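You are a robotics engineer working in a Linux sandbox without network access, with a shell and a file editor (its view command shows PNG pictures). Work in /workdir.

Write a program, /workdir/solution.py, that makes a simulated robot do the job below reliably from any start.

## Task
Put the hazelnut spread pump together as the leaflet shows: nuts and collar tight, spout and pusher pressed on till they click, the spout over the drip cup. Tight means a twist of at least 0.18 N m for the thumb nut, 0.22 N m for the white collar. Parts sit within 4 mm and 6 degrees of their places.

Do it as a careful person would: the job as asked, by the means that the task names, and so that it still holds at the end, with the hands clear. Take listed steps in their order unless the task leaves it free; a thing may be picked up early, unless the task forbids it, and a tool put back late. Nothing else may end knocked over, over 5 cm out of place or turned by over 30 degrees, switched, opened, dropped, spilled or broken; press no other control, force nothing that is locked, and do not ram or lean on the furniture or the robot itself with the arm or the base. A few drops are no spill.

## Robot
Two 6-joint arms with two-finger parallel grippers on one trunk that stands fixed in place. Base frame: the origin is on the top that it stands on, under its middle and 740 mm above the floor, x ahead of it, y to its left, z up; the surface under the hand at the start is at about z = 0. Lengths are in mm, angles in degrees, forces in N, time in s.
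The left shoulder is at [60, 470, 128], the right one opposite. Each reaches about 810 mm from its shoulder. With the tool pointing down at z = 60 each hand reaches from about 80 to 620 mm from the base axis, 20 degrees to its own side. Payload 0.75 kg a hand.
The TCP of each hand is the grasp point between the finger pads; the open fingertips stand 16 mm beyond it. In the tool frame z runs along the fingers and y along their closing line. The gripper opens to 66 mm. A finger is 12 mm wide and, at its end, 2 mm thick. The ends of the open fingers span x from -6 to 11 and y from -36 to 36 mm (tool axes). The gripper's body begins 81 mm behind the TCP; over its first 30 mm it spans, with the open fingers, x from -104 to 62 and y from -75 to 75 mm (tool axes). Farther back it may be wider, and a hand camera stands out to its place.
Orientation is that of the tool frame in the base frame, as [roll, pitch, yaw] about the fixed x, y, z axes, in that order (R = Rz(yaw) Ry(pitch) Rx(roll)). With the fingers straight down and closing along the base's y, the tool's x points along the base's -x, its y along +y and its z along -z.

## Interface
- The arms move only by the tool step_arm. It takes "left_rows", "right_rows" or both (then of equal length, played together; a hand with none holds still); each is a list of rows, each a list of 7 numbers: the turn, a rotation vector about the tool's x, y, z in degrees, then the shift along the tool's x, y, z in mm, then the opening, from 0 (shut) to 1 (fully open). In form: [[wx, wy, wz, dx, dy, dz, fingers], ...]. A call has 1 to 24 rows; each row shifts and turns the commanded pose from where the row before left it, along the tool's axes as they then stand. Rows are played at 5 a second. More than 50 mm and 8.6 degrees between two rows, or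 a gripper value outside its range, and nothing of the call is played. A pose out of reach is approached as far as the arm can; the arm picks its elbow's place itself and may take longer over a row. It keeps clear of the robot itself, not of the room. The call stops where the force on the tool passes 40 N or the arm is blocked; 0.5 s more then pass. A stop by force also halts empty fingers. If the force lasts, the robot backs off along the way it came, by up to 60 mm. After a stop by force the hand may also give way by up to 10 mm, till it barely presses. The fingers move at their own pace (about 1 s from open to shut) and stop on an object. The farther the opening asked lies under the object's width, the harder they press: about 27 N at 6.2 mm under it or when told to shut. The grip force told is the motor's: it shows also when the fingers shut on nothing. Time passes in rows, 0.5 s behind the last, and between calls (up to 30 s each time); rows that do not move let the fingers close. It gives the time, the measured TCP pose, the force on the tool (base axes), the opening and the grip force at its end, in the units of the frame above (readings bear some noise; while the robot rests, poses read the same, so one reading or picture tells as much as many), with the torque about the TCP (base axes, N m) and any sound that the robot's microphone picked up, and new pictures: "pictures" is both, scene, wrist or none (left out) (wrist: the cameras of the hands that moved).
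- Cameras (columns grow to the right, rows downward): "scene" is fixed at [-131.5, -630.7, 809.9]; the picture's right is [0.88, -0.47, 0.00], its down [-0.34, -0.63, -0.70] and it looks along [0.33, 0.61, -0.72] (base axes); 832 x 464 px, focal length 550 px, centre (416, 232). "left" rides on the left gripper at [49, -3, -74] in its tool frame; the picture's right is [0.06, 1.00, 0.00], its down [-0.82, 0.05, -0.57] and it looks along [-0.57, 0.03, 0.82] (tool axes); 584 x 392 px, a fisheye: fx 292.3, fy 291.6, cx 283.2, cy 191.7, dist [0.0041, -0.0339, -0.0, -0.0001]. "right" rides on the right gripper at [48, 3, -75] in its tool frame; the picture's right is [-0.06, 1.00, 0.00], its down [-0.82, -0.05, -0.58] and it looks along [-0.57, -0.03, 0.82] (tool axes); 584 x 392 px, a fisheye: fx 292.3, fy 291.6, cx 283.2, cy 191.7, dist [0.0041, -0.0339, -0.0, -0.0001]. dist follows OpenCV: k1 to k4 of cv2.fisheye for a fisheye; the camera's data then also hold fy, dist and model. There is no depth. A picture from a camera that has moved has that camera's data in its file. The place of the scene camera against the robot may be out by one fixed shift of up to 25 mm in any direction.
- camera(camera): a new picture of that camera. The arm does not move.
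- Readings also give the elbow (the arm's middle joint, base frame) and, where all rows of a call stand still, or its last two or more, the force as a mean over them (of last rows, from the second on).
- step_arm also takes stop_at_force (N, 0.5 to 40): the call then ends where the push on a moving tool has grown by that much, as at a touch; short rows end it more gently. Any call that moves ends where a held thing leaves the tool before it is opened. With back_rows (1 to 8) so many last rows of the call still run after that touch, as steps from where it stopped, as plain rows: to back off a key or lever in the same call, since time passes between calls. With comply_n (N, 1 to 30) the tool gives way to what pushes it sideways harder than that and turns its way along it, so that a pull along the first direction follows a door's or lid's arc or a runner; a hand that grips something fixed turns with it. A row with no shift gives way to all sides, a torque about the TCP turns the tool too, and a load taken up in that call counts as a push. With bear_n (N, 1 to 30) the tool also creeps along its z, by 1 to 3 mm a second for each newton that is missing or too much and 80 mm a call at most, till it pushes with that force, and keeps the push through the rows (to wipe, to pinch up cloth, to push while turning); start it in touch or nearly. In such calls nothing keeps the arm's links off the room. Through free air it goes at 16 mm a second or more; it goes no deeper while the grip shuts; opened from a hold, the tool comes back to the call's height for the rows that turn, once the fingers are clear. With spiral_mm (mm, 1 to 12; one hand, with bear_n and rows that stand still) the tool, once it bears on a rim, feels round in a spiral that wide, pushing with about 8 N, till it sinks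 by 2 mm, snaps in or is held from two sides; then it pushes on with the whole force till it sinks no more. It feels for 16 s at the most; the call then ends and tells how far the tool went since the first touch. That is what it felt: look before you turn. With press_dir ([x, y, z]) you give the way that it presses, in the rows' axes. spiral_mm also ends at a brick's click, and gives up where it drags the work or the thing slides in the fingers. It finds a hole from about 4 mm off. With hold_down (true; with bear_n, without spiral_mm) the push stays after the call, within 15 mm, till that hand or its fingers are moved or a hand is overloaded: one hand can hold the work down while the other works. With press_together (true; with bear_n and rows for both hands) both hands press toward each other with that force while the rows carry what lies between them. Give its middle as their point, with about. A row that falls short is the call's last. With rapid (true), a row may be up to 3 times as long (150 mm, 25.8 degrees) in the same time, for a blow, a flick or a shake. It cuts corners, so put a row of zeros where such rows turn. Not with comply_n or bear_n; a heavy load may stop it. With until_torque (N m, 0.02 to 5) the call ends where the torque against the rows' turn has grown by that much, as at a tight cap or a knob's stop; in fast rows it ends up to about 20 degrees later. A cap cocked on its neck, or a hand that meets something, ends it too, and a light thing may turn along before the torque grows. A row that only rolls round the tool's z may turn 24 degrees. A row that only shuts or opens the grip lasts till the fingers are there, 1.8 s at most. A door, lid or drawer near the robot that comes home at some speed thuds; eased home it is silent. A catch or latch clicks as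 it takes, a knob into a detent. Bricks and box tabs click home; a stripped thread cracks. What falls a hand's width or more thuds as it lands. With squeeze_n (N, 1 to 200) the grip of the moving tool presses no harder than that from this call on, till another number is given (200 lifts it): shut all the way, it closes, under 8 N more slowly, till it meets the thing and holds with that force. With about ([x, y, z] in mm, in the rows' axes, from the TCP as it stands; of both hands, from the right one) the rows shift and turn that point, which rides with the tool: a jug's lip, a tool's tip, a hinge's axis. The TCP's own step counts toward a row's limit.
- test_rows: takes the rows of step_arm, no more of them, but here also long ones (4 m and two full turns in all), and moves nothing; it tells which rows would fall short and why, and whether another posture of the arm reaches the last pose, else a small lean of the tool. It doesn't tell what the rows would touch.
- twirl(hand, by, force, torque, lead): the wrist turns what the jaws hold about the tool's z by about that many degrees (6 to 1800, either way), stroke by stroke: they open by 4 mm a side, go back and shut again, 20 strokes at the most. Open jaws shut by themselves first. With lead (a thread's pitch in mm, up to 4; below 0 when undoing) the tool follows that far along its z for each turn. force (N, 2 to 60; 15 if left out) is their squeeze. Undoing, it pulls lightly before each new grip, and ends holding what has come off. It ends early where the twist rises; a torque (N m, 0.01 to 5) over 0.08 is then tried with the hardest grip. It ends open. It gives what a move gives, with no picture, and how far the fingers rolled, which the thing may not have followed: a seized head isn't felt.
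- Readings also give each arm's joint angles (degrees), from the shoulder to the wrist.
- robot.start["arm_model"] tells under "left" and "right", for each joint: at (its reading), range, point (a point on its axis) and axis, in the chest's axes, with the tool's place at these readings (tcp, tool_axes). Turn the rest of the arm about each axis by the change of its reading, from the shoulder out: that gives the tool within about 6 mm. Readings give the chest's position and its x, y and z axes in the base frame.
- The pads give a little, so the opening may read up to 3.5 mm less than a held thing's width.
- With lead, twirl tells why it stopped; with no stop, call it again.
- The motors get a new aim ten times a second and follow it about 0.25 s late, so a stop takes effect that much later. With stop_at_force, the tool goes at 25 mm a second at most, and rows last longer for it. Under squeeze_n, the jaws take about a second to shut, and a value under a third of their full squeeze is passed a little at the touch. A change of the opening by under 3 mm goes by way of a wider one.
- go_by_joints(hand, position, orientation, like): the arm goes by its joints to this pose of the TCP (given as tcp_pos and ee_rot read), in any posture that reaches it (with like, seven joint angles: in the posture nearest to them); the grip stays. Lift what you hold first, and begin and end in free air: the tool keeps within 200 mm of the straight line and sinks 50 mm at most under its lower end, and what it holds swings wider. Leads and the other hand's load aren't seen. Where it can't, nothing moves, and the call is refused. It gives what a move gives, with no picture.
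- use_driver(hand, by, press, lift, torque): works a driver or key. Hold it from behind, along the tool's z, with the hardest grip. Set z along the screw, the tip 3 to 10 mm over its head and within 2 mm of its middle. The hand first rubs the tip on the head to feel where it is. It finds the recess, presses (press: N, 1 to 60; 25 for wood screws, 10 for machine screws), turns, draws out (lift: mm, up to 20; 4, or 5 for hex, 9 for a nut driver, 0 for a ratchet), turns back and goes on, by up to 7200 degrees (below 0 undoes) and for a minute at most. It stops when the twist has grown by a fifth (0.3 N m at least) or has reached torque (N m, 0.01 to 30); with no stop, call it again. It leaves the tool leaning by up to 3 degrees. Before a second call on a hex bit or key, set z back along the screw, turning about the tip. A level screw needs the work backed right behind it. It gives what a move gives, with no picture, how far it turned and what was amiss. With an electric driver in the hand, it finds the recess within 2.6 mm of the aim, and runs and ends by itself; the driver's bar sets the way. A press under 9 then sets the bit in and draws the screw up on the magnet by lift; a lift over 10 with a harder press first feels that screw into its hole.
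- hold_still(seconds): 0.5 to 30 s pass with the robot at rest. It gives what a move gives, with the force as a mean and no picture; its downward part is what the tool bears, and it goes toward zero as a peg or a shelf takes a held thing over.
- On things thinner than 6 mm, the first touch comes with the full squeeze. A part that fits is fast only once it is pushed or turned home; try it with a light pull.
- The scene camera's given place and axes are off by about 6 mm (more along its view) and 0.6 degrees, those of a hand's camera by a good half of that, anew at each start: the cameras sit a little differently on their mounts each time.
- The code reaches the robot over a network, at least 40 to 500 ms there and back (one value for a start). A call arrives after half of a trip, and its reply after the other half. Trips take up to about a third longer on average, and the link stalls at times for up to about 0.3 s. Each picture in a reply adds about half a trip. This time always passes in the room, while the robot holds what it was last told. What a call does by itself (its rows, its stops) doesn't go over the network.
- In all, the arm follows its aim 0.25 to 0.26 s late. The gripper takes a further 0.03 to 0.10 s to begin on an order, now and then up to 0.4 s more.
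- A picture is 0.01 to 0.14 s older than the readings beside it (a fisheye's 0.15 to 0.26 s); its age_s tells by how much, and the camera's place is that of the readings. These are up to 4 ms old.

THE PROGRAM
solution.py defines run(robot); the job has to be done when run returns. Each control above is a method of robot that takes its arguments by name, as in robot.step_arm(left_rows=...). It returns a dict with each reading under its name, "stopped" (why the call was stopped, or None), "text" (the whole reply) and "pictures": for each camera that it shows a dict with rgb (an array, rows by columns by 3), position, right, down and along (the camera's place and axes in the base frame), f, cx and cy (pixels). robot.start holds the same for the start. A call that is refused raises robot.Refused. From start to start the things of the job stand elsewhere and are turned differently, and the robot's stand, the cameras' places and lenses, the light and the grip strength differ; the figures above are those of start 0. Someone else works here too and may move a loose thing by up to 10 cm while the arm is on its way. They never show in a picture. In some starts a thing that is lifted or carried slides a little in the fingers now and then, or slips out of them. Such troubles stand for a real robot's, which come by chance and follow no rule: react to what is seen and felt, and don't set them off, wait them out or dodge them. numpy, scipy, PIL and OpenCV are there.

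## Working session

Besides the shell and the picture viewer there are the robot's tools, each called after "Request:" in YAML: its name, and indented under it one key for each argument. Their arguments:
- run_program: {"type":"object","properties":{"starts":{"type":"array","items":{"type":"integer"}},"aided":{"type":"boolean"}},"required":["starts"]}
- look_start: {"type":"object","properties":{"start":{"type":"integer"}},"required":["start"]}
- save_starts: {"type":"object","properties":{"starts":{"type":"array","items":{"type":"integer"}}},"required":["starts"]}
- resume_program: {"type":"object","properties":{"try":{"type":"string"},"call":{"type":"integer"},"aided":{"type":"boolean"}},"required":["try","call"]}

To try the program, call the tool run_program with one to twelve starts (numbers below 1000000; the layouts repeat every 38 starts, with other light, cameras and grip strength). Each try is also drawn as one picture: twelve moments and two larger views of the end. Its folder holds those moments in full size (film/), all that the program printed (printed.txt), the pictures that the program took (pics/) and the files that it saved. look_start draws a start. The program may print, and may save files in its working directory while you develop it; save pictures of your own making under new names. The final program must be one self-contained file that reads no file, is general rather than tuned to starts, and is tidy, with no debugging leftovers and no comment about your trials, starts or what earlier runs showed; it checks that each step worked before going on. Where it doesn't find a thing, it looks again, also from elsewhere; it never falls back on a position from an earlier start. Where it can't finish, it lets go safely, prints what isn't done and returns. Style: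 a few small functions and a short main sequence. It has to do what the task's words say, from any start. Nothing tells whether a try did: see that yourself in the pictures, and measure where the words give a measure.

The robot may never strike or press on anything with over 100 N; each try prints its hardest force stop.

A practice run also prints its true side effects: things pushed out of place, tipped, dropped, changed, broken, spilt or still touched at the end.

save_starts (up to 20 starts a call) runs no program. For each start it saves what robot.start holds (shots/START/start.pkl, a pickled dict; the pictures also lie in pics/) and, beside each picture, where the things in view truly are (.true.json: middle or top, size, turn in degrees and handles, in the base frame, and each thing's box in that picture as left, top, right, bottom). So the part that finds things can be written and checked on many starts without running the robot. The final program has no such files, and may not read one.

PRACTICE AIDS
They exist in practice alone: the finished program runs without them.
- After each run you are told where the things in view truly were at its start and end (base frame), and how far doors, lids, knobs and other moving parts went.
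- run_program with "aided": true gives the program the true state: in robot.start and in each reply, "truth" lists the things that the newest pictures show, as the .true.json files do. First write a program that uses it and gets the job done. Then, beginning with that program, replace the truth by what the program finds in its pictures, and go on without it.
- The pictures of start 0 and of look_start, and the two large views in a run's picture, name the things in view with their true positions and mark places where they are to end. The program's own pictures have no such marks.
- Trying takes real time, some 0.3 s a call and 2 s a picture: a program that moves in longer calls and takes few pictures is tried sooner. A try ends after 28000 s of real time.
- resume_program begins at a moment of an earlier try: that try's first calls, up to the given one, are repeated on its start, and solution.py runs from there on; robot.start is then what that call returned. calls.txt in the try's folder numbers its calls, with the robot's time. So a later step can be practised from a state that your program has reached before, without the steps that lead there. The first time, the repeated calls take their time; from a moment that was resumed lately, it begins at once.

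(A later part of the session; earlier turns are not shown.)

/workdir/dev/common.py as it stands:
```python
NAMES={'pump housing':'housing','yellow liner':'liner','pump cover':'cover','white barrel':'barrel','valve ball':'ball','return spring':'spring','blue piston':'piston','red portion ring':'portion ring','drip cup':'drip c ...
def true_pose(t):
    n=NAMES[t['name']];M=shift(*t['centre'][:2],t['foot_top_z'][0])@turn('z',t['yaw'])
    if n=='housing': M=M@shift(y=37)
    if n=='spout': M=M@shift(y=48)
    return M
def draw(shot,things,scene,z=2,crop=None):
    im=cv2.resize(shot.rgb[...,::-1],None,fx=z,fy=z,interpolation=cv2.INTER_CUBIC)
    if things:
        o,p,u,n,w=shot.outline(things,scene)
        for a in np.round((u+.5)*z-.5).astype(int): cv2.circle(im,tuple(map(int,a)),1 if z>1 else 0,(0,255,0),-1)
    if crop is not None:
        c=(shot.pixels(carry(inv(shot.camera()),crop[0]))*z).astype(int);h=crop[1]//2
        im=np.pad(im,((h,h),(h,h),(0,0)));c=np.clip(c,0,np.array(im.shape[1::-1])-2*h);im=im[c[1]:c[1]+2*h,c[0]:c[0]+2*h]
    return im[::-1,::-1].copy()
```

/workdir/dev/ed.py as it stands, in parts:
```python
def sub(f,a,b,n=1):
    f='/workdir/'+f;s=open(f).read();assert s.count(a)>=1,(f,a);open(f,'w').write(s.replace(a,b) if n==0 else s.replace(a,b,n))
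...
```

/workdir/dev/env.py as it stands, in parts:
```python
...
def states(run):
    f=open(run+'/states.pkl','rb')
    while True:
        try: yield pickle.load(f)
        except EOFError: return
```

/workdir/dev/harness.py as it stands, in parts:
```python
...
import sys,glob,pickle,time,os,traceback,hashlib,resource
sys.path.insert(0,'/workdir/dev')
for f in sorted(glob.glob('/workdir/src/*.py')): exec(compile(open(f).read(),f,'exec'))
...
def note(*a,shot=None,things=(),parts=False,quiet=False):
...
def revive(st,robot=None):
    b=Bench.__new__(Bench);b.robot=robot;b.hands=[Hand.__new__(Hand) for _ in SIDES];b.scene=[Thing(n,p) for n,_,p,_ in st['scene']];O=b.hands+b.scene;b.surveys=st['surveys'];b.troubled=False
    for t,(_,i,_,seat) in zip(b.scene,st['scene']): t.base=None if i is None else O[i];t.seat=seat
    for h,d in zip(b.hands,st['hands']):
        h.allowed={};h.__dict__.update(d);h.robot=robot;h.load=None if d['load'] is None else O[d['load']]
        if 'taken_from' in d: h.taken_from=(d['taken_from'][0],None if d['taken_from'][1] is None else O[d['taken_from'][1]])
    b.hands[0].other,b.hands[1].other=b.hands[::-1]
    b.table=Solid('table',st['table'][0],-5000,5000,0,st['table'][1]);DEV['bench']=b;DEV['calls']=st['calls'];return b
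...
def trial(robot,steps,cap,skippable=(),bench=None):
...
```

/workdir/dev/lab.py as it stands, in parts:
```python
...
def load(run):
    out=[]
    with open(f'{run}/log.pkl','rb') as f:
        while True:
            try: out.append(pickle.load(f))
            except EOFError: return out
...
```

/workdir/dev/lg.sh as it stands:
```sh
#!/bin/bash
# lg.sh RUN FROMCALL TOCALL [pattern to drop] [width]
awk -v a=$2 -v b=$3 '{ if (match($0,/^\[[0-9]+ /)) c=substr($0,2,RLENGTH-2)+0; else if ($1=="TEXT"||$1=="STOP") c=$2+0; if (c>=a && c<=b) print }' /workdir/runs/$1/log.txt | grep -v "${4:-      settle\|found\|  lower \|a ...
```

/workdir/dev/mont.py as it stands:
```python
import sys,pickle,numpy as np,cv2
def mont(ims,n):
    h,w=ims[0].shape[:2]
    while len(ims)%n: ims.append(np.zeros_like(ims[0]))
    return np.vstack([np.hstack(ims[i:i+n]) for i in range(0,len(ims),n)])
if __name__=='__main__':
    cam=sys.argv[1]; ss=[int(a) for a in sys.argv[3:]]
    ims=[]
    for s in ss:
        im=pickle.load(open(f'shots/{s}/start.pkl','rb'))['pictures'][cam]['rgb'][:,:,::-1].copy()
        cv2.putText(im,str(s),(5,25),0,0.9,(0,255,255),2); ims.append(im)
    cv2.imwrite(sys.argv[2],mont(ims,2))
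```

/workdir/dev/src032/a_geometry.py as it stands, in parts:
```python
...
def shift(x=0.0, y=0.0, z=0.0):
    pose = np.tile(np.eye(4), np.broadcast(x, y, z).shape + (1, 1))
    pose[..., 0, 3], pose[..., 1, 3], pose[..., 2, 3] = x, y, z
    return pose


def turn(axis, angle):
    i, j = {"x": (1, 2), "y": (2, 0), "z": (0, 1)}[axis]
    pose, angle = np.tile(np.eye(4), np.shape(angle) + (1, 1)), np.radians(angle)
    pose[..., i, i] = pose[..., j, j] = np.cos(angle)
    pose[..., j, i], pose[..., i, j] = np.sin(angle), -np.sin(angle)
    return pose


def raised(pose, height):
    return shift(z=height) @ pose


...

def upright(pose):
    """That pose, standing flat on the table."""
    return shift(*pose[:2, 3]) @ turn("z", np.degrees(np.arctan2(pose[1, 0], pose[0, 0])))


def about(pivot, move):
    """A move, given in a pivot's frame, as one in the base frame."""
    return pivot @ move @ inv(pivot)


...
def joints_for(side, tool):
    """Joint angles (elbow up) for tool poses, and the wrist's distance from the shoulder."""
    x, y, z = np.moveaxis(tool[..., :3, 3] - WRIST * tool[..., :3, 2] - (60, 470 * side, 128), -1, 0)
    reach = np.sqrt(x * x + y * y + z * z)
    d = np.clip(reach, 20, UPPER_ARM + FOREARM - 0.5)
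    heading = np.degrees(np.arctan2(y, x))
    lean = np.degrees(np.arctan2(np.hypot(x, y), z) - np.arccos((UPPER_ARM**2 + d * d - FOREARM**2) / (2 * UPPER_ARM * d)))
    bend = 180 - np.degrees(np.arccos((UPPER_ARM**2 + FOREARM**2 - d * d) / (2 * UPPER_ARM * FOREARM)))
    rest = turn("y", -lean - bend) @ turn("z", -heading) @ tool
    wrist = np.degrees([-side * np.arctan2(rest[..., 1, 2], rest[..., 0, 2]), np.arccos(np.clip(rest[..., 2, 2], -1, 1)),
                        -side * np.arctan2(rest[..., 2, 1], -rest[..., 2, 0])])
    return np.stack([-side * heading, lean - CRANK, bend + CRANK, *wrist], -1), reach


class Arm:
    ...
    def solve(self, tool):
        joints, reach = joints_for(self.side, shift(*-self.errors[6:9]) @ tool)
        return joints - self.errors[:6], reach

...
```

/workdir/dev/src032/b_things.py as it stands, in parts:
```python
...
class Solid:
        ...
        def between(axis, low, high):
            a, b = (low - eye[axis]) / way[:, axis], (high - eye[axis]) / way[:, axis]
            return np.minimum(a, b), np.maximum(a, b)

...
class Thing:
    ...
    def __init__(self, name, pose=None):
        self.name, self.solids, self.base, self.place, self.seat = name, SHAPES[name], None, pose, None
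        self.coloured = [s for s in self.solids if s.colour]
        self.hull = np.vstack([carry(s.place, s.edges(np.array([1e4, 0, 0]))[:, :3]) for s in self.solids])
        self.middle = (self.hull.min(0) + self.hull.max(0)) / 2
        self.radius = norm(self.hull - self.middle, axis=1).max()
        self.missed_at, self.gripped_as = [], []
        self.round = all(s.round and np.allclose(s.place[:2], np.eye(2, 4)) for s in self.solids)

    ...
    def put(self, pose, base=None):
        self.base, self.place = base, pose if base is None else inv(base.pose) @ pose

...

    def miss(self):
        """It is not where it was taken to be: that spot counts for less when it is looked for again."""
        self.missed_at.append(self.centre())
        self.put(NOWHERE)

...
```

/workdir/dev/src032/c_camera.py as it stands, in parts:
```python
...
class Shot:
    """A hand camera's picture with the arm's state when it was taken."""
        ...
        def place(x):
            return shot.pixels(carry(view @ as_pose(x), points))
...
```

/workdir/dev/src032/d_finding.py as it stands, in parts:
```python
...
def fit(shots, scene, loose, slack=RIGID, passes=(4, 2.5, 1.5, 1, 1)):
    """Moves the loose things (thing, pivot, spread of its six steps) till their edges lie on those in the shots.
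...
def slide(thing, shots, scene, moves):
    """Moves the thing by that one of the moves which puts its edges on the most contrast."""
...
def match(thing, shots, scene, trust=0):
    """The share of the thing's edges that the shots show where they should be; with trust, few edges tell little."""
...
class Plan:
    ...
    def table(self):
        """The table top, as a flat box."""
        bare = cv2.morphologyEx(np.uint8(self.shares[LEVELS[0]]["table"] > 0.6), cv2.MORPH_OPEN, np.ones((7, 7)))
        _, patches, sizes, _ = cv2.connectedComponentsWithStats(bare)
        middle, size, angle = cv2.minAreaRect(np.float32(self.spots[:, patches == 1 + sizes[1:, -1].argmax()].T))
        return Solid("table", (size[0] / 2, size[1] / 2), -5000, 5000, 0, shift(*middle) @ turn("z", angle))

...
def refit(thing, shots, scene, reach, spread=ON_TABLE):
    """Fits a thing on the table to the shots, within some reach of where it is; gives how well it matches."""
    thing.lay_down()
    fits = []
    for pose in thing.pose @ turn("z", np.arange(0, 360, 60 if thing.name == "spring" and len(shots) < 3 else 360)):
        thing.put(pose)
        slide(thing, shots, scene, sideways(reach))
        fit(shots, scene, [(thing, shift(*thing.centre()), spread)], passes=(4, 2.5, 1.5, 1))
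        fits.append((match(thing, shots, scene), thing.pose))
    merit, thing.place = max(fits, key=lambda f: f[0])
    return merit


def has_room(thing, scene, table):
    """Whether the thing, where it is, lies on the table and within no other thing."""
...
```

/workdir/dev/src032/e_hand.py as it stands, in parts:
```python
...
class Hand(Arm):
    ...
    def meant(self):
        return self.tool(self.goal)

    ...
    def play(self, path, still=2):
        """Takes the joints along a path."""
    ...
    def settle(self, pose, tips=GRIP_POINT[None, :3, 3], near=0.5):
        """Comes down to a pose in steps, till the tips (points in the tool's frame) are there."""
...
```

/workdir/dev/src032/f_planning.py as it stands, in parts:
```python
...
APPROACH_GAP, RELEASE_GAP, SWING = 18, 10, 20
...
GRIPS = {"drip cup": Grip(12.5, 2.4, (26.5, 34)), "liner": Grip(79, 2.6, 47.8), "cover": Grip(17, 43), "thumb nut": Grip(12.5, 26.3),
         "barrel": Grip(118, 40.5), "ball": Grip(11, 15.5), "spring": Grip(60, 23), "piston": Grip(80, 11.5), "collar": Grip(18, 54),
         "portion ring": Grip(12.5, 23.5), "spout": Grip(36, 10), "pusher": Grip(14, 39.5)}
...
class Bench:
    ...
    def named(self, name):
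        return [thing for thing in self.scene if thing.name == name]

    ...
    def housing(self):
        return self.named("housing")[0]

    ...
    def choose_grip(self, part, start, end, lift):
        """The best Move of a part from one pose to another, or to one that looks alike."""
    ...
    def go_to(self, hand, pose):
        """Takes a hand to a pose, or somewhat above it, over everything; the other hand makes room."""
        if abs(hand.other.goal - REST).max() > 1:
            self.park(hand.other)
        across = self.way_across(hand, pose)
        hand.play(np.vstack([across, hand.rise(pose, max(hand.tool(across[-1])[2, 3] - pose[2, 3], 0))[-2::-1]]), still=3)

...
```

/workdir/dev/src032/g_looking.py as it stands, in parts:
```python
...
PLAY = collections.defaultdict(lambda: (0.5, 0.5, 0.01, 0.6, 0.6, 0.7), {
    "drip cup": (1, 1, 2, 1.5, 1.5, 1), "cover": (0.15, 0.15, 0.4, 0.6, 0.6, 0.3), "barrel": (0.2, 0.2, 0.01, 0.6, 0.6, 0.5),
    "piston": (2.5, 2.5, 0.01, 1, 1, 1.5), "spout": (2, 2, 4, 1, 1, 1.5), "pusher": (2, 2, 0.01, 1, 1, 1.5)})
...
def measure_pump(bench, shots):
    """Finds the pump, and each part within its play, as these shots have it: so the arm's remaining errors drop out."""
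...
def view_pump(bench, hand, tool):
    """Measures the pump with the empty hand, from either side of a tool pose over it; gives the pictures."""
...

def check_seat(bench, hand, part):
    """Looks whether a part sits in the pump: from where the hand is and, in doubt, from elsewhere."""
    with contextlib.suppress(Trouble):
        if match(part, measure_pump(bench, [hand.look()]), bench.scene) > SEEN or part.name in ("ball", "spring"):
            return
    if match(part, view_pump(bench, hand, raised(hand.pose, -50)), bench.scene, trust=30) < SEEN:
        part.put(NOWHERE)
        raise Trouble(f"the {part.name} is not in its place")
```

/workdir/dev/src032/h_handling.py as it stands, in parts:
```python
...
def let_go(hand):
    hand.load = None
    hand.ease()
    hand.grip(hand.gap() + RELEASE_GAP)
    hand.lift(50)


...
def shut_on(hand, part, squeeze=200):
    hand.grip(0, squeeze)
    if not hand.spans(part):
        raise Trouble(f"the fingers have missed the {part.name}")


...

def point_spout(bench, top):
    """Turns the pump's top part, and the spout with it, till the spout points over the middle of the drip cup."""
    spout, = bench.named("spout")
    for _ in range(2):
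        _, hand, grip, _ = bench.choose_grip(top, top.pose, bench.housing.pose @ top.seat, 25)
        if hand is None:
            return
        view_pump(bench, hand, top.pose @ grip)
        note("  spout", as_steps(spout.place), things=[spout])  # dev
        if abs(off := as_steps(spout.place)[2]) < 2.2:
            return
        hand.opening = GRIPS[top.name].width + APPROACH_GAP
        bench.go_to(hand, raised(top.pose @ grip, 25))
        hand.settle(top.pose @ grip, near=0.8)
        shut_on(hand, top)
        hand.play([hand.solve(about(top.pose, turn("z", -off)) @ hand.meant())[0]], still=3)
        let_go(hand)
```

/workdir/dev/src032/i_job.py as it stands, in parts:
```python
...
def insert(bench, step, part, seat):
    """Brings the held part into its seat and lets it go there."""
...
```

View /tmp/a.png

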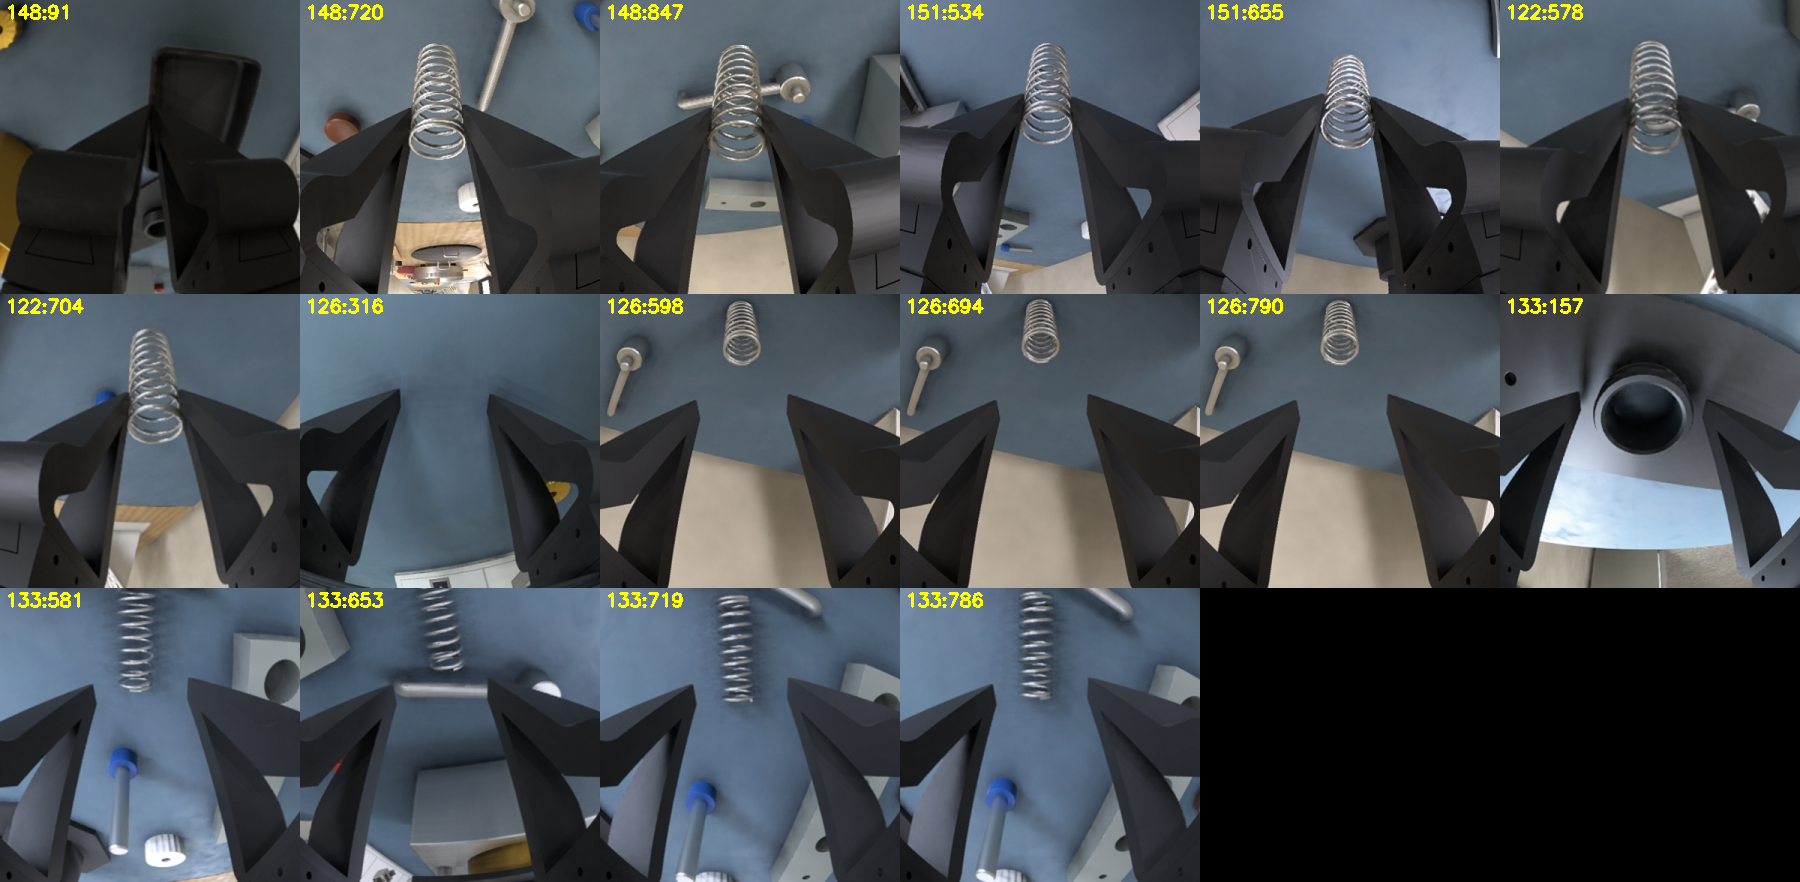

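```bash
cd /workdir && cat > /tmp/e2.py <<'EOF'
import sys; sys.path.insert(0,'/workdir/dev')
from ed import *
sub('src/b_things.py','np.allclose(s.place[:2], np.eye(2, 4))','np.allclose(s.place[:2, 2:], 0)')
sub('src/b_things.py','''    def miss(self):''','''    def unspin(self, earlier):
        """Hands its turn about its axis since an earlier pose over to its solids, so that a grip planned for it stays the same."""
        spin = upright(inv(earlier) @ self.pose) * (1, 1, 1, 0) + np.diag([0, 0, 0, 1])
        self.place = self.place @ inv(spin)
        for solid in self.solids:
            solid.place = spin @ solid.place

    def miss(self):''')
sub('src/b_things.py','''        spin = upright(inv(earlier) @ self.pose) * (1, 1, 1, 0) + np.diag([0, 0, 0, 1])
''','''        spin = turn("z", heading(inv(earlier) @ self.pose))
''')
sub('src/a_geometry.py','''def upright(pose):
    """That pose, standing flat on the table."""
    return shift(*pose[:2, 3]) @ turn("z", np.degrees(np.arctan2(pose[1, 0], pose[0, 0])))
''','''def heading(pose):
    return np.degrees(np.arctan2(pose[1, 0], pose[0, 0]))


def upright(pose):
    """That pose, standing flat on the table."""
    return shift(*pose[:2, 3]) @ turn("z", heading(pose))
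''')
sub('src/a_geometry.py','    heading = np.degrees(np.arctan2(y, x))','    bearing = np.degrees(np.arctan2(y, x))')
sub('src/a_geometry.py','turn("z", -heading) @ tool','turn("z", -bearing) @ tool')
sub('src/a_geometry.py','[-side * heading,','[-side * bearing,')
sub('src/d_finding.py','''    fits = []
    for pose in thing.pose @ turn("z", np.arange(0, 360, 60 if thing.name == "spring" and len(shots) < 3 else 360)):
        thing.put(pose)
''','''    start, fits, coiled = thing.pose, [], thing.name == "spring" and len(shots) < 3
    for spin in range(0, 360, 60 if coiled else 360):
        thing.put(start @ turn("z", spin))
''')
sub('src/d_finding.py','''    merit, thing.place = max(fits, key=lambda f: f[0])
    return merit
''','''    merit, thing.place = max(fits, key=lambda f: f[0])
    if coiled:
        thing.unspin(start)
    return merit
''')
between('src/h_handling.py','def point_spout',None,'''def point_spout(bench, top):
    """Turns the pump's top part, and the spout with it, till the spout points over the middle of the drip cup."""
    for _ in range(3):
        _, hand, grip, _ = bench.choose_grip(top, top.pose, bench.housing.pose @ top.seat, 25)
        if hand is None or abs(off := spout_angle(bench, view_pump(bench, hand, top.pose @ grip))) < 2:
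            return
        hand.opening = GRIPS[top.name].width + APPROACH_GAP
        bench.go_to(hand, raised(top.pose @ grip, 25))
        hand.settle(top.pose @ grip, near=0.8)
        shut_on(hand, top)
        hand.play([hand.solve(about(top.pose, turn("z", -off)) @ hand.meant())[0]], still=3)
        let_go(hand)
''')
sub('src/g_looking.py','''def check_seat(''','''def spout_angle(bench, shots):
    """How far the spout is turned from its place, by shots in which the pump has been measured."""
    spout, = bench.named("spout")
    spout.place = spout.seat
    slide(spout, shots, bench.scene, about(spout.pose, turn("z", np.arange(-25, 25, 0.5))))
    fit(shots, bench.scene, [(spout, spout.pose, PLAY["spout"])])
    note("  spout", heading(spout.place), match(spout, shots, bench.scene), shot=shots[0], things=[spout])  # dev
    return heading(spout.place)


def check_seat(''')
EOF
python3 /tmp/e2.py; cat dev/t_spout.py; grep -c "  spout" runs/031*/log.txt
```

```text
from env import *
for run in sorted(glob.glob(f'/workdir/runs/{sys.argv[1]}*')):
    out=[]
    for st in states(run):
        sp=[x for x in st['scene'] if x[0]=='spout'][0];T={NAMES.get(t['name']):t for t in st['truth']}
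        if 'spout' not in T or 'housing' not in T or T['spout']['centre'][2]<185 or T['spout']['centre'][2]>200: continue
        y=(T['spout']['yaw']-T['housing']['yaw']+180)%360-180
        out.append(f"{st['tag'].strip()} {as_steps(sp[2])[2] if sp[3] is not None else 0:.1f}/{y:.0f}")
    if out: print(run[-2:],' | '.join(out))
runs/031_start101/log.txt:1
runs/031_start103/log.txt:2
runs/031_start105/log.txt:1
runs/031_start110/log.txt:2
runs/031_start112/log.txt:1
runs/031_start77/log.txt:1
runs/031_start79/log.txt:1
runs/031_start80/log.txt:0
runs/031_start82/log.txt:1
runs/031_start85/log.txt:1
runs/031_start86/log.txt:1
runs/031_start95/log.txt:0
```

```bash
cd /workdir/dev && cat > t_angle.py <<'EOF'
import os;os.makedirs('/tmp/smoke',exist_ok=True);os.chdir('/tmp/smoke')
exec(open('/workdir/dev/harness.py').read())
def note(*a,**k): pass
for run in sorted(glob.glob(f'/workdir/runs/{sys.argv[1]}*')):
    f=open(run+'/states.pkl','rb');S=[]
    while True:
        try: S.append(pickle.load(f))
        except EOFError: break
    P=[(a,b) for a,b in zip(S,S[1:]) if a['tag'].strip()==b['tag'].strip()=='pump' and b['call']==a['call']+2 and [x for x in a['scene'] if x[0]=='spout'][0][3] is not None]
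    if not P: continue
    L=load(run);out=[]
    for pair in P:
        T={NAMES.get(t['name']):t for t in pair[1]['truth']};y=(T['spout']['yaw']-T['housing']['yaw']+180)%360-180;res=[]
        for off in (0,10,-18):
            b=revive(pair[1]);shots=[]
            for st in pair:
                h=[x for x in b.hands if x.name==st['hand']][0];x=Shot(h,L[st['call']][2]['pictures'][h.name]);x.joints=st['joints'];shots.append(x)
            sp,=b.named('spout');sp.seat=sp.seat@turn('z',off);res.append(f"{spout_angle(b,measure_pump(b,shots)):.1f}/{match(sp,shots,b.scene):.2f}")
        out.append(f"true {y:.0f}: "+' '.join(res))
    print(run[-3:],' | '.join(out),flush=True)
EOF
OMP_NUM_THREADS=1 timeout 550 python3 t_angle.py 031
```

```text
101 true -2: 0.0/0.48 0.1/0.48 0.1/0.48 | true -2: -0.6/0.52 -0.5/0.51 -0.6/0.51 | true -2: -0.7/0.49 -0.6/0.49 -0.7/0.49
103 true 5: 5.7/0.63 5.7/0.63 5.6/0.63 | true 0: 0.6/0.63 0.6/0.63 0.5/0.63 | true 0: 0.9/0.56 0.9/0.56 0.9/0.56
105 true 1: -0.4/0.56 -0.4/0.56 -0.4/0.56 | true 1: 0.1/0.58 -0.2/0.57 -0.2/0.56
110 true -3: -2.5/0.49 -2.6/0.49 -2.6/0.48 | true 0: -0.0/0.50 -0.7/0.38 -0.0/0.50 | true 0: -1.1/0.55 -0.9/0.55 -1.1/0.56
112 true -1: -1.5/0.56 -1.4/0.56 -1.5/0.56 | true -1: -1.3/0.59 -1.3/0.59 -1.3/0.59
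t77 true 1: 0.8/0.61 0.8/0.61 0.9/0.61 | true 1: 0.1/0.48 0.3/0.48 0.1/0.48 | true 1: 0.8/0.60 0.8/0.60 0.8/0.60
t79 true -1: -1.2/0.59 -1.2/0.59 -1.2/0.59 | true -1: -0.9/0.60 -0.9/0.60 -0.9/0.59
t82 true 0: -0.3/0.45 -0.3/0.45 -0.3/0.45 | true 0: -1.7/0.55 -1.7/0.55 -1.7/0.55
t85 true 1: 1.3/0.55 1.3/0.55 1.2/0.55 | true 1: 1.1/0.44 0.7/0.43 -1.3/0.49
t86 true 3: 1.4/0.58 1.4/0.58 1.3/0.57 | true 3: 2.2/0.61 2.2/0.61 2.2/0.60
```

```bash
cd /workdir && cat > solution.py <<'EOF'
exec(open('/workdir/dev/harness.py').read())
ATTEMPTS=2
def run(robot): trial(robot,(2,5,7,8,9,10,11,12),1500,())
EOF
```

```text
(no output)
```

Request:
run_program:
  starts: [133,114,127,95]
  aided: true

```text
start 133: the program ran to its end; ended at 372 s after 170 calls; force stops 1, the hardest at 44 N; side effects: sp cover is still touched; picture: runs/033_start133/film.png
truly, at the start (base frame, mm): pump housing middle [235.0, 34.0, 64.0], turned 173.0 degrees; yellow liner middle [414.0, 152.0, 47.0], turned -82.0 degrees; pump cover middle [20.0, 254.0, 12.0], turned -103.0 degrees; white barrel middle [503.0, -197.0, 61.0], turned 159.0 degrees; valve ball middle [345.0, -423.0, 35.0], turned -90.0 degrees; return spring middle [245.0, -206.0, 11.0], turned 172.0 degrees; blue piston middle [220.0, -311.0, 46.0], turned 13.0 degrees; red portion ring middle [382.0, -105.0, 8.0], turned 56.0 degrees; drip cup middle [230.0, 385.0, 9.0], turned -41.0 degrees; thumb nut middle [124.0, 187.0, 8.0], turned -121.0 degrees; thumb nut middle [231.0, 259.0, 8.0], turned 94.0 degrees; white collar middle [249.0, -477.0, 14.0], turned 45.0 degrees; steel spout middle [235.0, -155.0, 18.0], turned 72.0 degrees; brown pusher middle [451.0, -311.0, 11.0], turned 75.0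 degrees; draining block middle [345.0, -330.0, 14.0], turned -90.0 degrees; pump leaflet middle [581.0, 219.0, 133.0], turned -90.0 degrees
truly, at the end (base frame, mm): pump housing middle [235.0, 34.0, 64.0], turned 173.0 degrees; yellow liner middle [414.0, 152.0, 47.0], turned -82.0 degrees; pump cover middle [50.0, 292.0, 60.0], turned -119.0 degrees; white barrel middle [503.0, -197.0, 61.0], turned 159.0 degrees; valve ball middle [345.0, -423.0, 35.0], turned -90.0 degrees; return spring middle [245.0, -206.0, 11.0], turned 172.0 degrees; blue piston middle [220.0, -311.0, 46.0], turned 13.0 degrees; red portion ring middle [382.0, -105.0, 8.0], turned 56.0 degrees; drip cup middle [230.0, 385.0, 9.0], turned -41.0 degrees; thumb nut middle [124.0, 187.0, 8.0], turned -121.0 degrees; thumb nut middle [231.0, 259.0, 8.0], turned 94.0 degrees; white collar middle [249.0, -477.0, 14.0], turned 45.0 degrees; steel spout middle [235.0, -155.0, 18.0], turned 72.0 degrees; brown pusher middle [451.0, -311.0, 11.0], turned 75.0 degrees; draining block middle [345.0, -330.0, 14.0], turned -90.0 degrees
Trouble: the cover is not where it was
Trouble: the cover does not sit in the fingers
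Trouble: the cover cannot be put down
Trouble: stopped in row 2 (left hand): the held thing left the tool; the commanded pose is now the measured one
cove FAIL 230 | sim 372 real 577 cpu 96 rss 317

start 114: the program ran to its end; ended at 883 s after 568 calls; force stops 0; side effects: none; picture: runs/033_start114/film.png
truly, at the start (base frame, mm): pump housing middle [352.0, 30.0, 64.0], turned -84.0 degrees; yellow liner middle [389.0, 216.0, 47.0], turned 101.0 degrees; pump cover middle [110.0, 141.0, 12.0], turned 17.0 degrees; white barrel middle [154.0, 4.0, 61.0], turned -124.0 degrees; valve ball middle [326.0, -314.0, 35.0], turned -96.0 degrees; return spring middle [254.0, -417.0, 35.0], turned 163.0 degrees; blue piston middle [153.0, -173.0, 46.0], turned 83.0 degrees; red portion ring middle [-21.0, -202.0, 8.0], turned -116.0 degrees; drip cup middle [341.0, 355.0, 9.0], turned 120.0 degrees; thumb nut middle [211.0, 311.0, 8.0], turned -92.0 degrees; thumb nut middle [125.0, 263.0, 8.0], turned -43.0 degrees; white collar middle [159.0, -344.0, 14.0], turned 118.0 degrees; steel spout middle [531.0, -96.0, 18.0], turned 166.0 degrees; brown pusher middle [165.0, -243.0, 11.0], turned -156.0 degrees; draining block middle [336.0, -222.0, 14.0], turned -96.0 degrees; pump leaflet middle [589.0, 315.0, 133.0], turned -90.0 degrees
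truly, at the end (base frame, mm): pump housing middle [352.0, 30.0, 64.0], turned -84.0 degrees; yellow liner middle [389.0, 216.0, 47.0], turned 101.0 degrees; pump cover middle [388.0, 33.0, 119.0], turned 96.0 degrees; white barrel middle [389.0, 33.0, 84.0], turned -98.0 degrees; red portion ring middle [386.0, 33.0, 157.0], turned 180.0 degrees; drip cup middle [341.0, 355.0, 9.0], turned 120.0 degrees; thumb nut middle [211.0, 311.0, 8.0], turned -92.0 degrees; thumb nut middle [125.0, 263.0, 8.0], turned -43.0 degrees; white collar middle [387.0, 33.0, 135.0], turned -27.0 degrees; steel spout middle [336.0, 27.0, 193.0], turned -84.0 degrees; brown pusher middle [383.0, 32.0, 213.0], turned 111.0 degrees; draining block middle [336.0, -222.0, 14.0], turned -96.0 degrees
cove 85 | barr 75 | spri 71 | pist 70 | coll 158 | port 85 | spou 129 | push 112 | sim 883 real 1495 cpu 111 rss 317

start 127: the program ran to its end; ended at 898 s after 510 calls; force stops 0; side effects: none; picture: runs/033_start127/film.png
truly, at the start (base frame, mm): pump housing middle [372.0, -23.0, 64.0], turned -85.0 degrees; yellow liner middle [495.0, 160.0, 47.0], turned 61.0 degrees; pump cover middle [265.0, 289.0, 12.0], turned -161.0 degrees; white barrel middle [583.0, -115.0, 61.0], turned -149.0 degrees; valve ball middle [437.0, -389.0, 35.0], turned -90.0 degrees; return spring middle [367.0, -419.0, 35.0], turned 20.0 degrees; blue piston middle [481.0, -407.0, 46.0], turned 10.0 degrees; red portion ring middle [275.0, -364.0, 8.0], turned 28.0 degrees; drip cup middle [538.0, 343.0, 9.0], turned 171.0 degrees; thumb nut middle [91.0, 302.0, 8.0], turned -16.0 degrees; thumb nut middle [514.0, 261.0, 8.0], turned 34.0 degrees; white collar middle [78.0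, -279.0, 14.0], turned -87.0 degrees; steel spout middle [264.0, -263.0, 18.0], turned -178.0 degrees; brown pusher middle [143.0, -125.0, 11.0], turned 46.0 degrees; draining block middle [436.0, -296.0, 14.0], turned -90.0 degrees
truly, at the end (base frame, mm): pump housing middle [372.0, -23.0, 64.0], turned -85.0 degrees; yellow liner middle [495.0, 160.0, 47.0], turned 61.0 degrees; pump cover middle [409.0, -19.0, 119.0], turned -84.0 degrees; blue piston middle [410.0, -18.0, 145.0], turned 65.0 degrees; red portion ring middle [410.0, -18.0, 157.0], turned 19.0 degrees; drip cup middle [538.0, 343.0, 9.0], turned 171.0 degrees; thumb nut middle [91.0, 302.0, 8.0], turned -16.0 degrees; thumb nut middle [514.0, 261.0, 8.0], turned 34.0 degrees; white collar middle [409.0, -19.0, 135.0], turned 98.0 degrees; steel spout middle [292.0, -271.0, 10.0], turned 91.0 degrees; brown pusher middle [143.0, -125.0, 11.0], turned 46.0 degrees; draining block middle [436.0, -296.0, 14.0], turned -90.0 degrees
Trouble: stopped in row 7 (right hand): the held thing left the tool; the commanded pose is now the measured one
Trouble: the spout is not where it was
cove 109 | barr 80 | spri 76 | pist 77 | coll 179 | port 77 | spou FAIL 177 | sim 898 real 1458 cpu 125 rss 317

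start 95: the program ran to its end; ended at 1128 s after 662 calls; force stops 0; side effects: none; picture: runs/033_start95/film.png
truly, at the start (base frame, mm): pump housing middle [235.0, 34.0, 64.0], turned 173.0 degrees; yellow liner middle [414.0, 152.0, 47.0], turned -82.0 degrees; pump cover middle [20.0, 254.0, 12.0], turned -103.0 degrees; white barrel middle [503.0, -197.0, 61.0], turned 159.0 degrees; valve ball middle [345.0, -423.0, 35.0], turned -90.0 degrees; return spring middle [245.0, -206.0, 11.0], turned 172.0 degrees; blue piston middle [220.0, -311.0, 46.0], turned 13.0 degrees; red portion ring middle [381.0, -106.0, 8.0], turned 56.0 degrees; drip cup middle [230.0, 384.0, 9.0], turned -41.0 degrees; thumb nut middle [124.0, 187.0, 8.0], turned -121.0 degrees; thumb nut middle [231.0, 259.0, 8.0], turned 94.0 degrees; white collar middle [249.0, -477.0, 14.0], turned 45.0 degrees; steel spout middle [235.0, -155.0, 18.0], turned 72.0 degrees; brown pusher middle [451.0, -311.0, 11.0], turned 75.0 degrees; draining block middle [345.0, -330.0, 14.0], turned -90.0 degrees; pump leaflet middle [581.0, 218.0, 133.0], turned -90.0 degrees
truly, at the end (base frame, mm): pump housing middle [235.0, 34.0, 64.0], turned 173.0 degrees; yellow liner middle [414.0, 152.0, 47.0], turned -82.0 degrees; pump cover middle [231.0, 0.0, 121.0], turned -7.0 degrees; white barrel middle [230.0, -10.0, 88.0], turned -169.0 degrees; valve ball middle [345.0, -423.0, 35.0], turned -90.0 degrees; blue piston middle [232.0, 8.0, 146.0], turned 55.0 degrees; red portion ring middle [232.0, 12.0, 157.0], turned 110.0 degrees; drip cup middle [230.0, 384.0, 9.0], turned -41.0 degrees; thumb nut middle [124.0, 187.0, 8.0], turned -121.0 degrees; thumb nut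 middle [231.0, 259.0, 8.0], turned 94.0 degrees; white collar middle [232.0, 5.0, 136.0], turned 67.0 degrees; steel spout middle [239.0, 69.0, 179.0], turned 174.0 degrees; brown pusher middle [235.0, 29.0, 210.0], turned 140.0 degrees; draining block middle [345.0, -330.0, 14.0], turned -90.0 degrees
Trouble: the spout is not where it was
Trouble: the pusher is not in its place
Trouble: no hand can take the pusher to its place
cove 93 | barr 81 | spri 102 | pist 74 | coll 162 | port 77 | spou 237 | push FAIL 179 | sim 1128 real 1808 cpu 154 rss 317
```

```bash
cd /workdir/dev; ./lg.sh 033_start133 55 400 "" 190 | head -60
```

```text
saved survey.pkl at call 59
[59 112] == cover 0.9 left (([103. , -10. , 144.1, -2.4, 43.5, -78.8]), 244.0) (([72. , 30.8, 64. , -2.4, 82.9, -13.7]), 543.7) lean 0.0
[59 112] view 25 0
[66 153] <1> pump 0.66 [-0.1 0.2 0.1 -0.7 0.2 0.2] | mine-true [-2.9 -0.9 -0.3] t0.2/0
[66 153] <2> pump 0.66 [-0.1 0.2 0.1 -0.7 0.2 0.2] | mine-true [-2.9 -0.9 -0.3] t0.2/0
[70 162] <3> on table 0.09 [5.5 -0.2 0.1] | mine-true [-18.4 -68.2 -0.4] t0.0/0
[70 162] TROUBLE the cover is not where it was
[131 271] ask 154.74 -13.21 -33.97 every row is in reach
[131 271] == cover 4.89 left (([90.1, -12.2, 148.4, 5.7, 56.2, 22.8]), 223.5) (([78.1, 35.1, 58. , -17.4, 90.2, -67.7]), 557.0) lean -16.0
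[131 271] view 25 0
[138 306] <4> pump 0.67 [0.1 0.2 0.2 1. -0.2 -0.4] | mine-true [-3.8 -0.5 -1.] t0.2/0
[138 306] <5> pump 0.67 [0.1 0.2 0.2 1. -0.2 -0.4] | mine-true [-3.8 -0.5 -1.] t0.2/0
[143 318] <6> on table 0.51 [-1.6 -1.2 -1.6] | mine-true [-3.4 -3.1 -2.1] t0.0/0
[146 324] settled 3 0.3 1.02 [-0.1 -0.4 -0.1]
[147 324] <7> on table 0.46 [-0.2 -0.1 -0.3] | mine-true [-3.6 -3.1 -2.4] t0.0/0
[147 324] settled 0 0.49 1.28 [-0.1 -0.4 -0.]
[150 330] <8> load [0.18, 0.22, 0.23] 42.8 kept [-0. -0. 0.1 -0.2 0.4 -0.] | mine-true [-3.8 -1. -1.3] t1.8/35
[155 341] <9> load [0.08, 0.1, 0.17] 42.1 kept [-0. 0. -0. 0. -0.3 -0.] | mine [0.5 -0.9 159.9] t0.0 true [3.3 1.7 160.] t61 y-25 [68.0, 253.0]
[155 341] TROUBLE the cover does not sit in the fingers
saved step2.pkl at call 155
 TEXT 159 step_arm ['the left upper arm leant on something, up to 5 N']
 TEXT 160 step_arm ['the left upper arm leant on something, up to 9 N']
 STOP 160 stopped in row 4 (left hand): the force on the tool passed its limit at 44 N (the readings are from after the stop); the commanded pose is now the mea
[160 355] TROUBLE the cover cannot be put down
 STOP 161 stopped in row 2 (left hand): the held thing left the tool; the commanded pose is now the measured one
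[161 356] TROUBLE stopped in row 2 (left hand): the held thing left the tool; the commanded pose is now the measured one
 TEXT 165 step_arm ['the left upper arm leant on something, up to 5 N']
 TEXT 166 go_by_joints ['the left upper arm leant on something, up to 13 N']
 TEXT 167 step_arm ['the left upper arm leant on something, up to 29 N']
```

```bash
cd /workdir/dev && grep -E "== spout" ../runs/033_start127/log.txt | cut -c1-200; n=$(grep -m1 -E "== spout" ../runs/033_start127/log.txt | sed 's/^\[\([0-9]*\).*/\1/'); ./lg.sh 033_start127 $n 2000 "      settle" 170 | head -30; echo; grep -E "  spout|== spout|== pusher" ../runs/033_start114/log.txt | sed 's/array//g; s/  */ /g' | cut -c1-200
```

```text
[404 698] == spout 2.54 right (array([ 55.3,  -6.3, 139.1, -25.6,  52.3, 117.2]), 265.97533662683554) (array([50.2, 25.8, 57.5,  6.8, 71.8, -2.1]), 557.1362514813811) lean 24.0
[486 834] == spout 3.76 right (array([ 47.5,   2.5, 128.3, -18.2,  62.7, 136.1]), 316.1502495098262) (array([55.3, 27.9, 54. , -7.8, 76.4, 34.5]), 564.1484636661037) lean 24.0
[404 698] <57> pump 0.68 [0.2 -0.2 0.5 -0.5 0.6 -0.5] cove:0.75 barr:0.00 coll:0.57 port:0.65 pist:0.63 | mine [-0. 0. 67.] t0.3 true [-0.8 -0.8 64.] t0 y128 [29.0, 99.0]
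saved step10.pkl at call 404
[404 698] == spout 2.54 right (([55.3, -6.3, 139.1, -25.6, 52.3, 117.2]), 265.9) (([50.2, 25.8, 57.5, 6.8, 71.8, -2.1]), 557.1) lean 24.0
[404 698] view 25 15
[411 709] <58> pump 0.67 [-0.2 0.1 -0.6 0.6 -0.5 0.2] cove:0.60 barr:0.00 coll:0.62 port:0.64 pist:0.63 | mine [-0. 0. 67.] t0.5 true [-0.8 -0.8 64.] t0 y128 [29.0, 99.0]
[411 709] <59> pump 0.67 [-0.2 0.1 -0.6 0.6 -0.5 0.2] cove:0.79 barr:0.00 coll:0.64 port:0.63 pist:0.66 | mine [-0. 0. 67.] t0.5 true [-0.8 -0.8 64.] t0 y128 [29.0, 99.0]
[416 719] <60> on table 0.55 [2.1 0.5 -0.1] | mine-true [-1.1 -8.4 0.4] t0.0/0
[419 725] settled 3 0.68 1.04 [-0.7 -0.2 0.2]
[420 725] <61> on table 0.46 [-0.3 -0.1 -0.3] | mine-true [-1.4 -8.6 0.] t0.0/0
[420 725] settled 0 0.83 1.39 [-0.5 -0.2 0.6]
 STOP 422 stopped in row 7 (right hand): the held thing left the tool; the commanded pose is now the measured one
[422 730] TROUBLE stopped in row 7 (right hand): the held thing left the tool; the commanded pose is now the measured one
[486 834] found spout 0.28 [284. -326.4 0.] 1.0 | mine-true [-6.1 -8.7 8.5] t0.0/90
[486 834] == spout 3.76 right (([47.5, 2.5, 128.3, -18.2, 62.7, 136.1]), 316.1) (([55.3, 27.9, 54. , -7.8, 76.4, 34.5]), 564.1) lean 24.0
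[486 834] view 25 15
[493 867] <62> pump 0.61 [-0.3 0. 0.4 -1.3 1.4 -0.3] cove:0.59 barr:0.00 coll:0.62 port:0.64 pist:0.61 | mine [-0. 0. 67.] t0.3 true [-0.8 -0.8 64.] t0 y128 [29.0, 99.0]
[493 867] <63> pump 0.61 [-0.3 0. 0.4 -1.3 1.4 -0.3] cove:0.57 barr:0.00 coll:0.61 port:0.65 pist:0.61 | mine [-0. 0. 67.] t0.3 true [-0.8 -0.8 64.] t0 y128 [29.0, 99.0]
[497 876] <64> on table 0.23 [-2.9 3.2 -0.] | mine-true [-9. -5.5 8.5] t0.0/90
[497 876] TROUBLE the spout is not where it was
saved step11.pkl at call 497

[402 633] == spout 3.59 right (([ 48. , 44.2, 63. , -35.8, 71.4, 93.8]), 545.4884439458933) (([ 56.3, 28.1, 56.9, 3.5, 62.1, -12.3]), 558.7134279632164) lean 32.0
[452 706] <68> spout -7.8 0.57 | mine [ -6.3 -49.1 192.6] t4.0 true [ -7.6 -52.3 194. ] t2 y-10 [173.0, 215.0]
[471 735] <71> spout -2.67 0.55 | mine [ -2.5 -49.9 192.4] t4.6 true [ -2.7 -52.8 193. ] t3 y-4 [172.0, 215.0]
[489 762] <74> spout -0.87 0.56 | mine [ -0.9 -50.4 192.2] t5.0 true [ -0.8 -54. 193. ] t4 y-2 [170.0, 215.0]
[489 762] == pusher 3.78 right (([ 42.9, 2.8, 138.4, 34.9, 54.8, -135.5]), 270.0155430759317) (([58.8, 27. , 58.2, -4. , 61. , 1.1]), 556.0973096073404) lean 32.0
[544 847] <85> spout -2.79 0.64 | mine [ -1.7 -48.2 194.1] t2.2 true [ -1.6 -51.9 194. ] t3 y-3 [173.0, 215.0]
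[562 873] <88> spout 0.15 0.63 | mine [ 0.6 -48.5 193.5] t2.8 true [ 1.3 -53.2 193. ] t3 y0 [172.0, 215.0]
```

```bash
cd /workdir/dev && ls ../runs/033_start133/film; python3 - <<'EOF'
import cv2,glob,numpy as np
from mont import mont
r='/workdir/runs/033_start133/'
a=[cv2.imread(r+f'n{i:03d}.jpg') for i in (6,7,8)]
a=[cv2.resize(x,(584,392)) if x.shape[1]>x.shape[0] else cv2.resize(x,None,fx=392/x.shape[0],fy=392/x.shape[0]) for x in a]
fs=sorted(glob.glob(r+'film/*'))
b=[cv2.imread(f) for f in fs]
b=[cv2.resize(x[120:464,60:500],None,fx=1.14,fy=1.14)[:392] for x in b if x.shape[1]==832][-4:]
top=np.hstack(a);bot=np.hstack([b[0],b[1],b[-1]]);w=max(top.shape[1],bot.shape[1])
pad=lambda x:np.pad(x,((0,0),(0,w-x.shape[1]),(0,0)))
cv2.imwrite('/tmp/a.png',np.vstack([pad(top),pad(bot)]))
EOF
```

```text
00_0s.png
01_20s.png
02_42s.png
03_63s.png
04_83s.png
05_106s.png
06_151s.png
07_181s.png
08_215s.png
09_259s.png
10_328s.png
11_372s.pngTraceback (most recent call last):
  File "<stdin>", line 9, in <module>
IndexError: list index out of range
```

View /tmp/a.png

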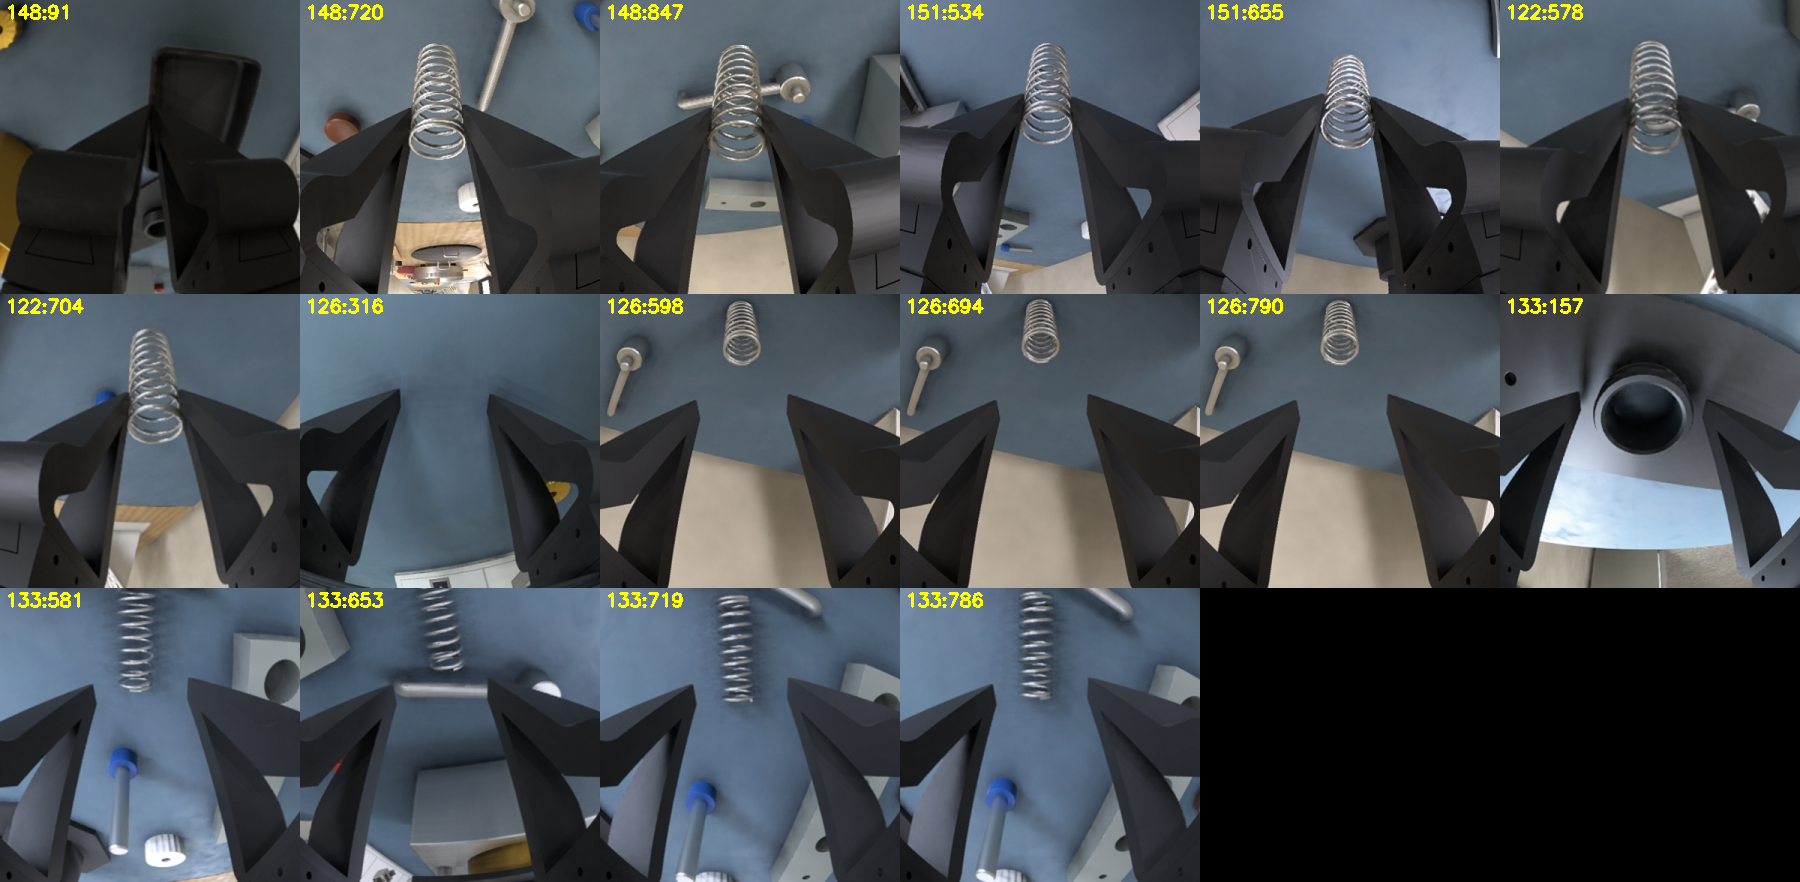

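```bash
cd /workdir/dev && python3 - <<'EOF'
import cv2,glob,numpy as np
r='/workdir/runs/033_start133/'
fit=lambda x:cv2.resize(x,None,fx=392/x.shape[0],fy=392/x.shape[0],interpolation=cv2.INTER_AREA)
a=[fit(cv2.imread(r+f'n{i:03d}.jpg')) for i in (6,7,8)]
fs=sorted(glob.glob(r+'film/*'));b=[cv2.imread(fs[i]) for i in (9,10,11)];print(b[0].shape)
b=[fit(x[x.shape[0]//3:,:x.shape[1]//2]) for x in b]
top=np.hstack(a);bot=np.hstack(b);w=max(top.shape[1],bot.shape[1])
pad=lambda x:np.pad(x,((0,0),(0,w-x.shape[1]),(0,0)))
cv2.imwrite('/tmp/a.png',np.vstack([pad(top),pad(bot)]))
EOF
```

```text
(400, 640, 3)
```

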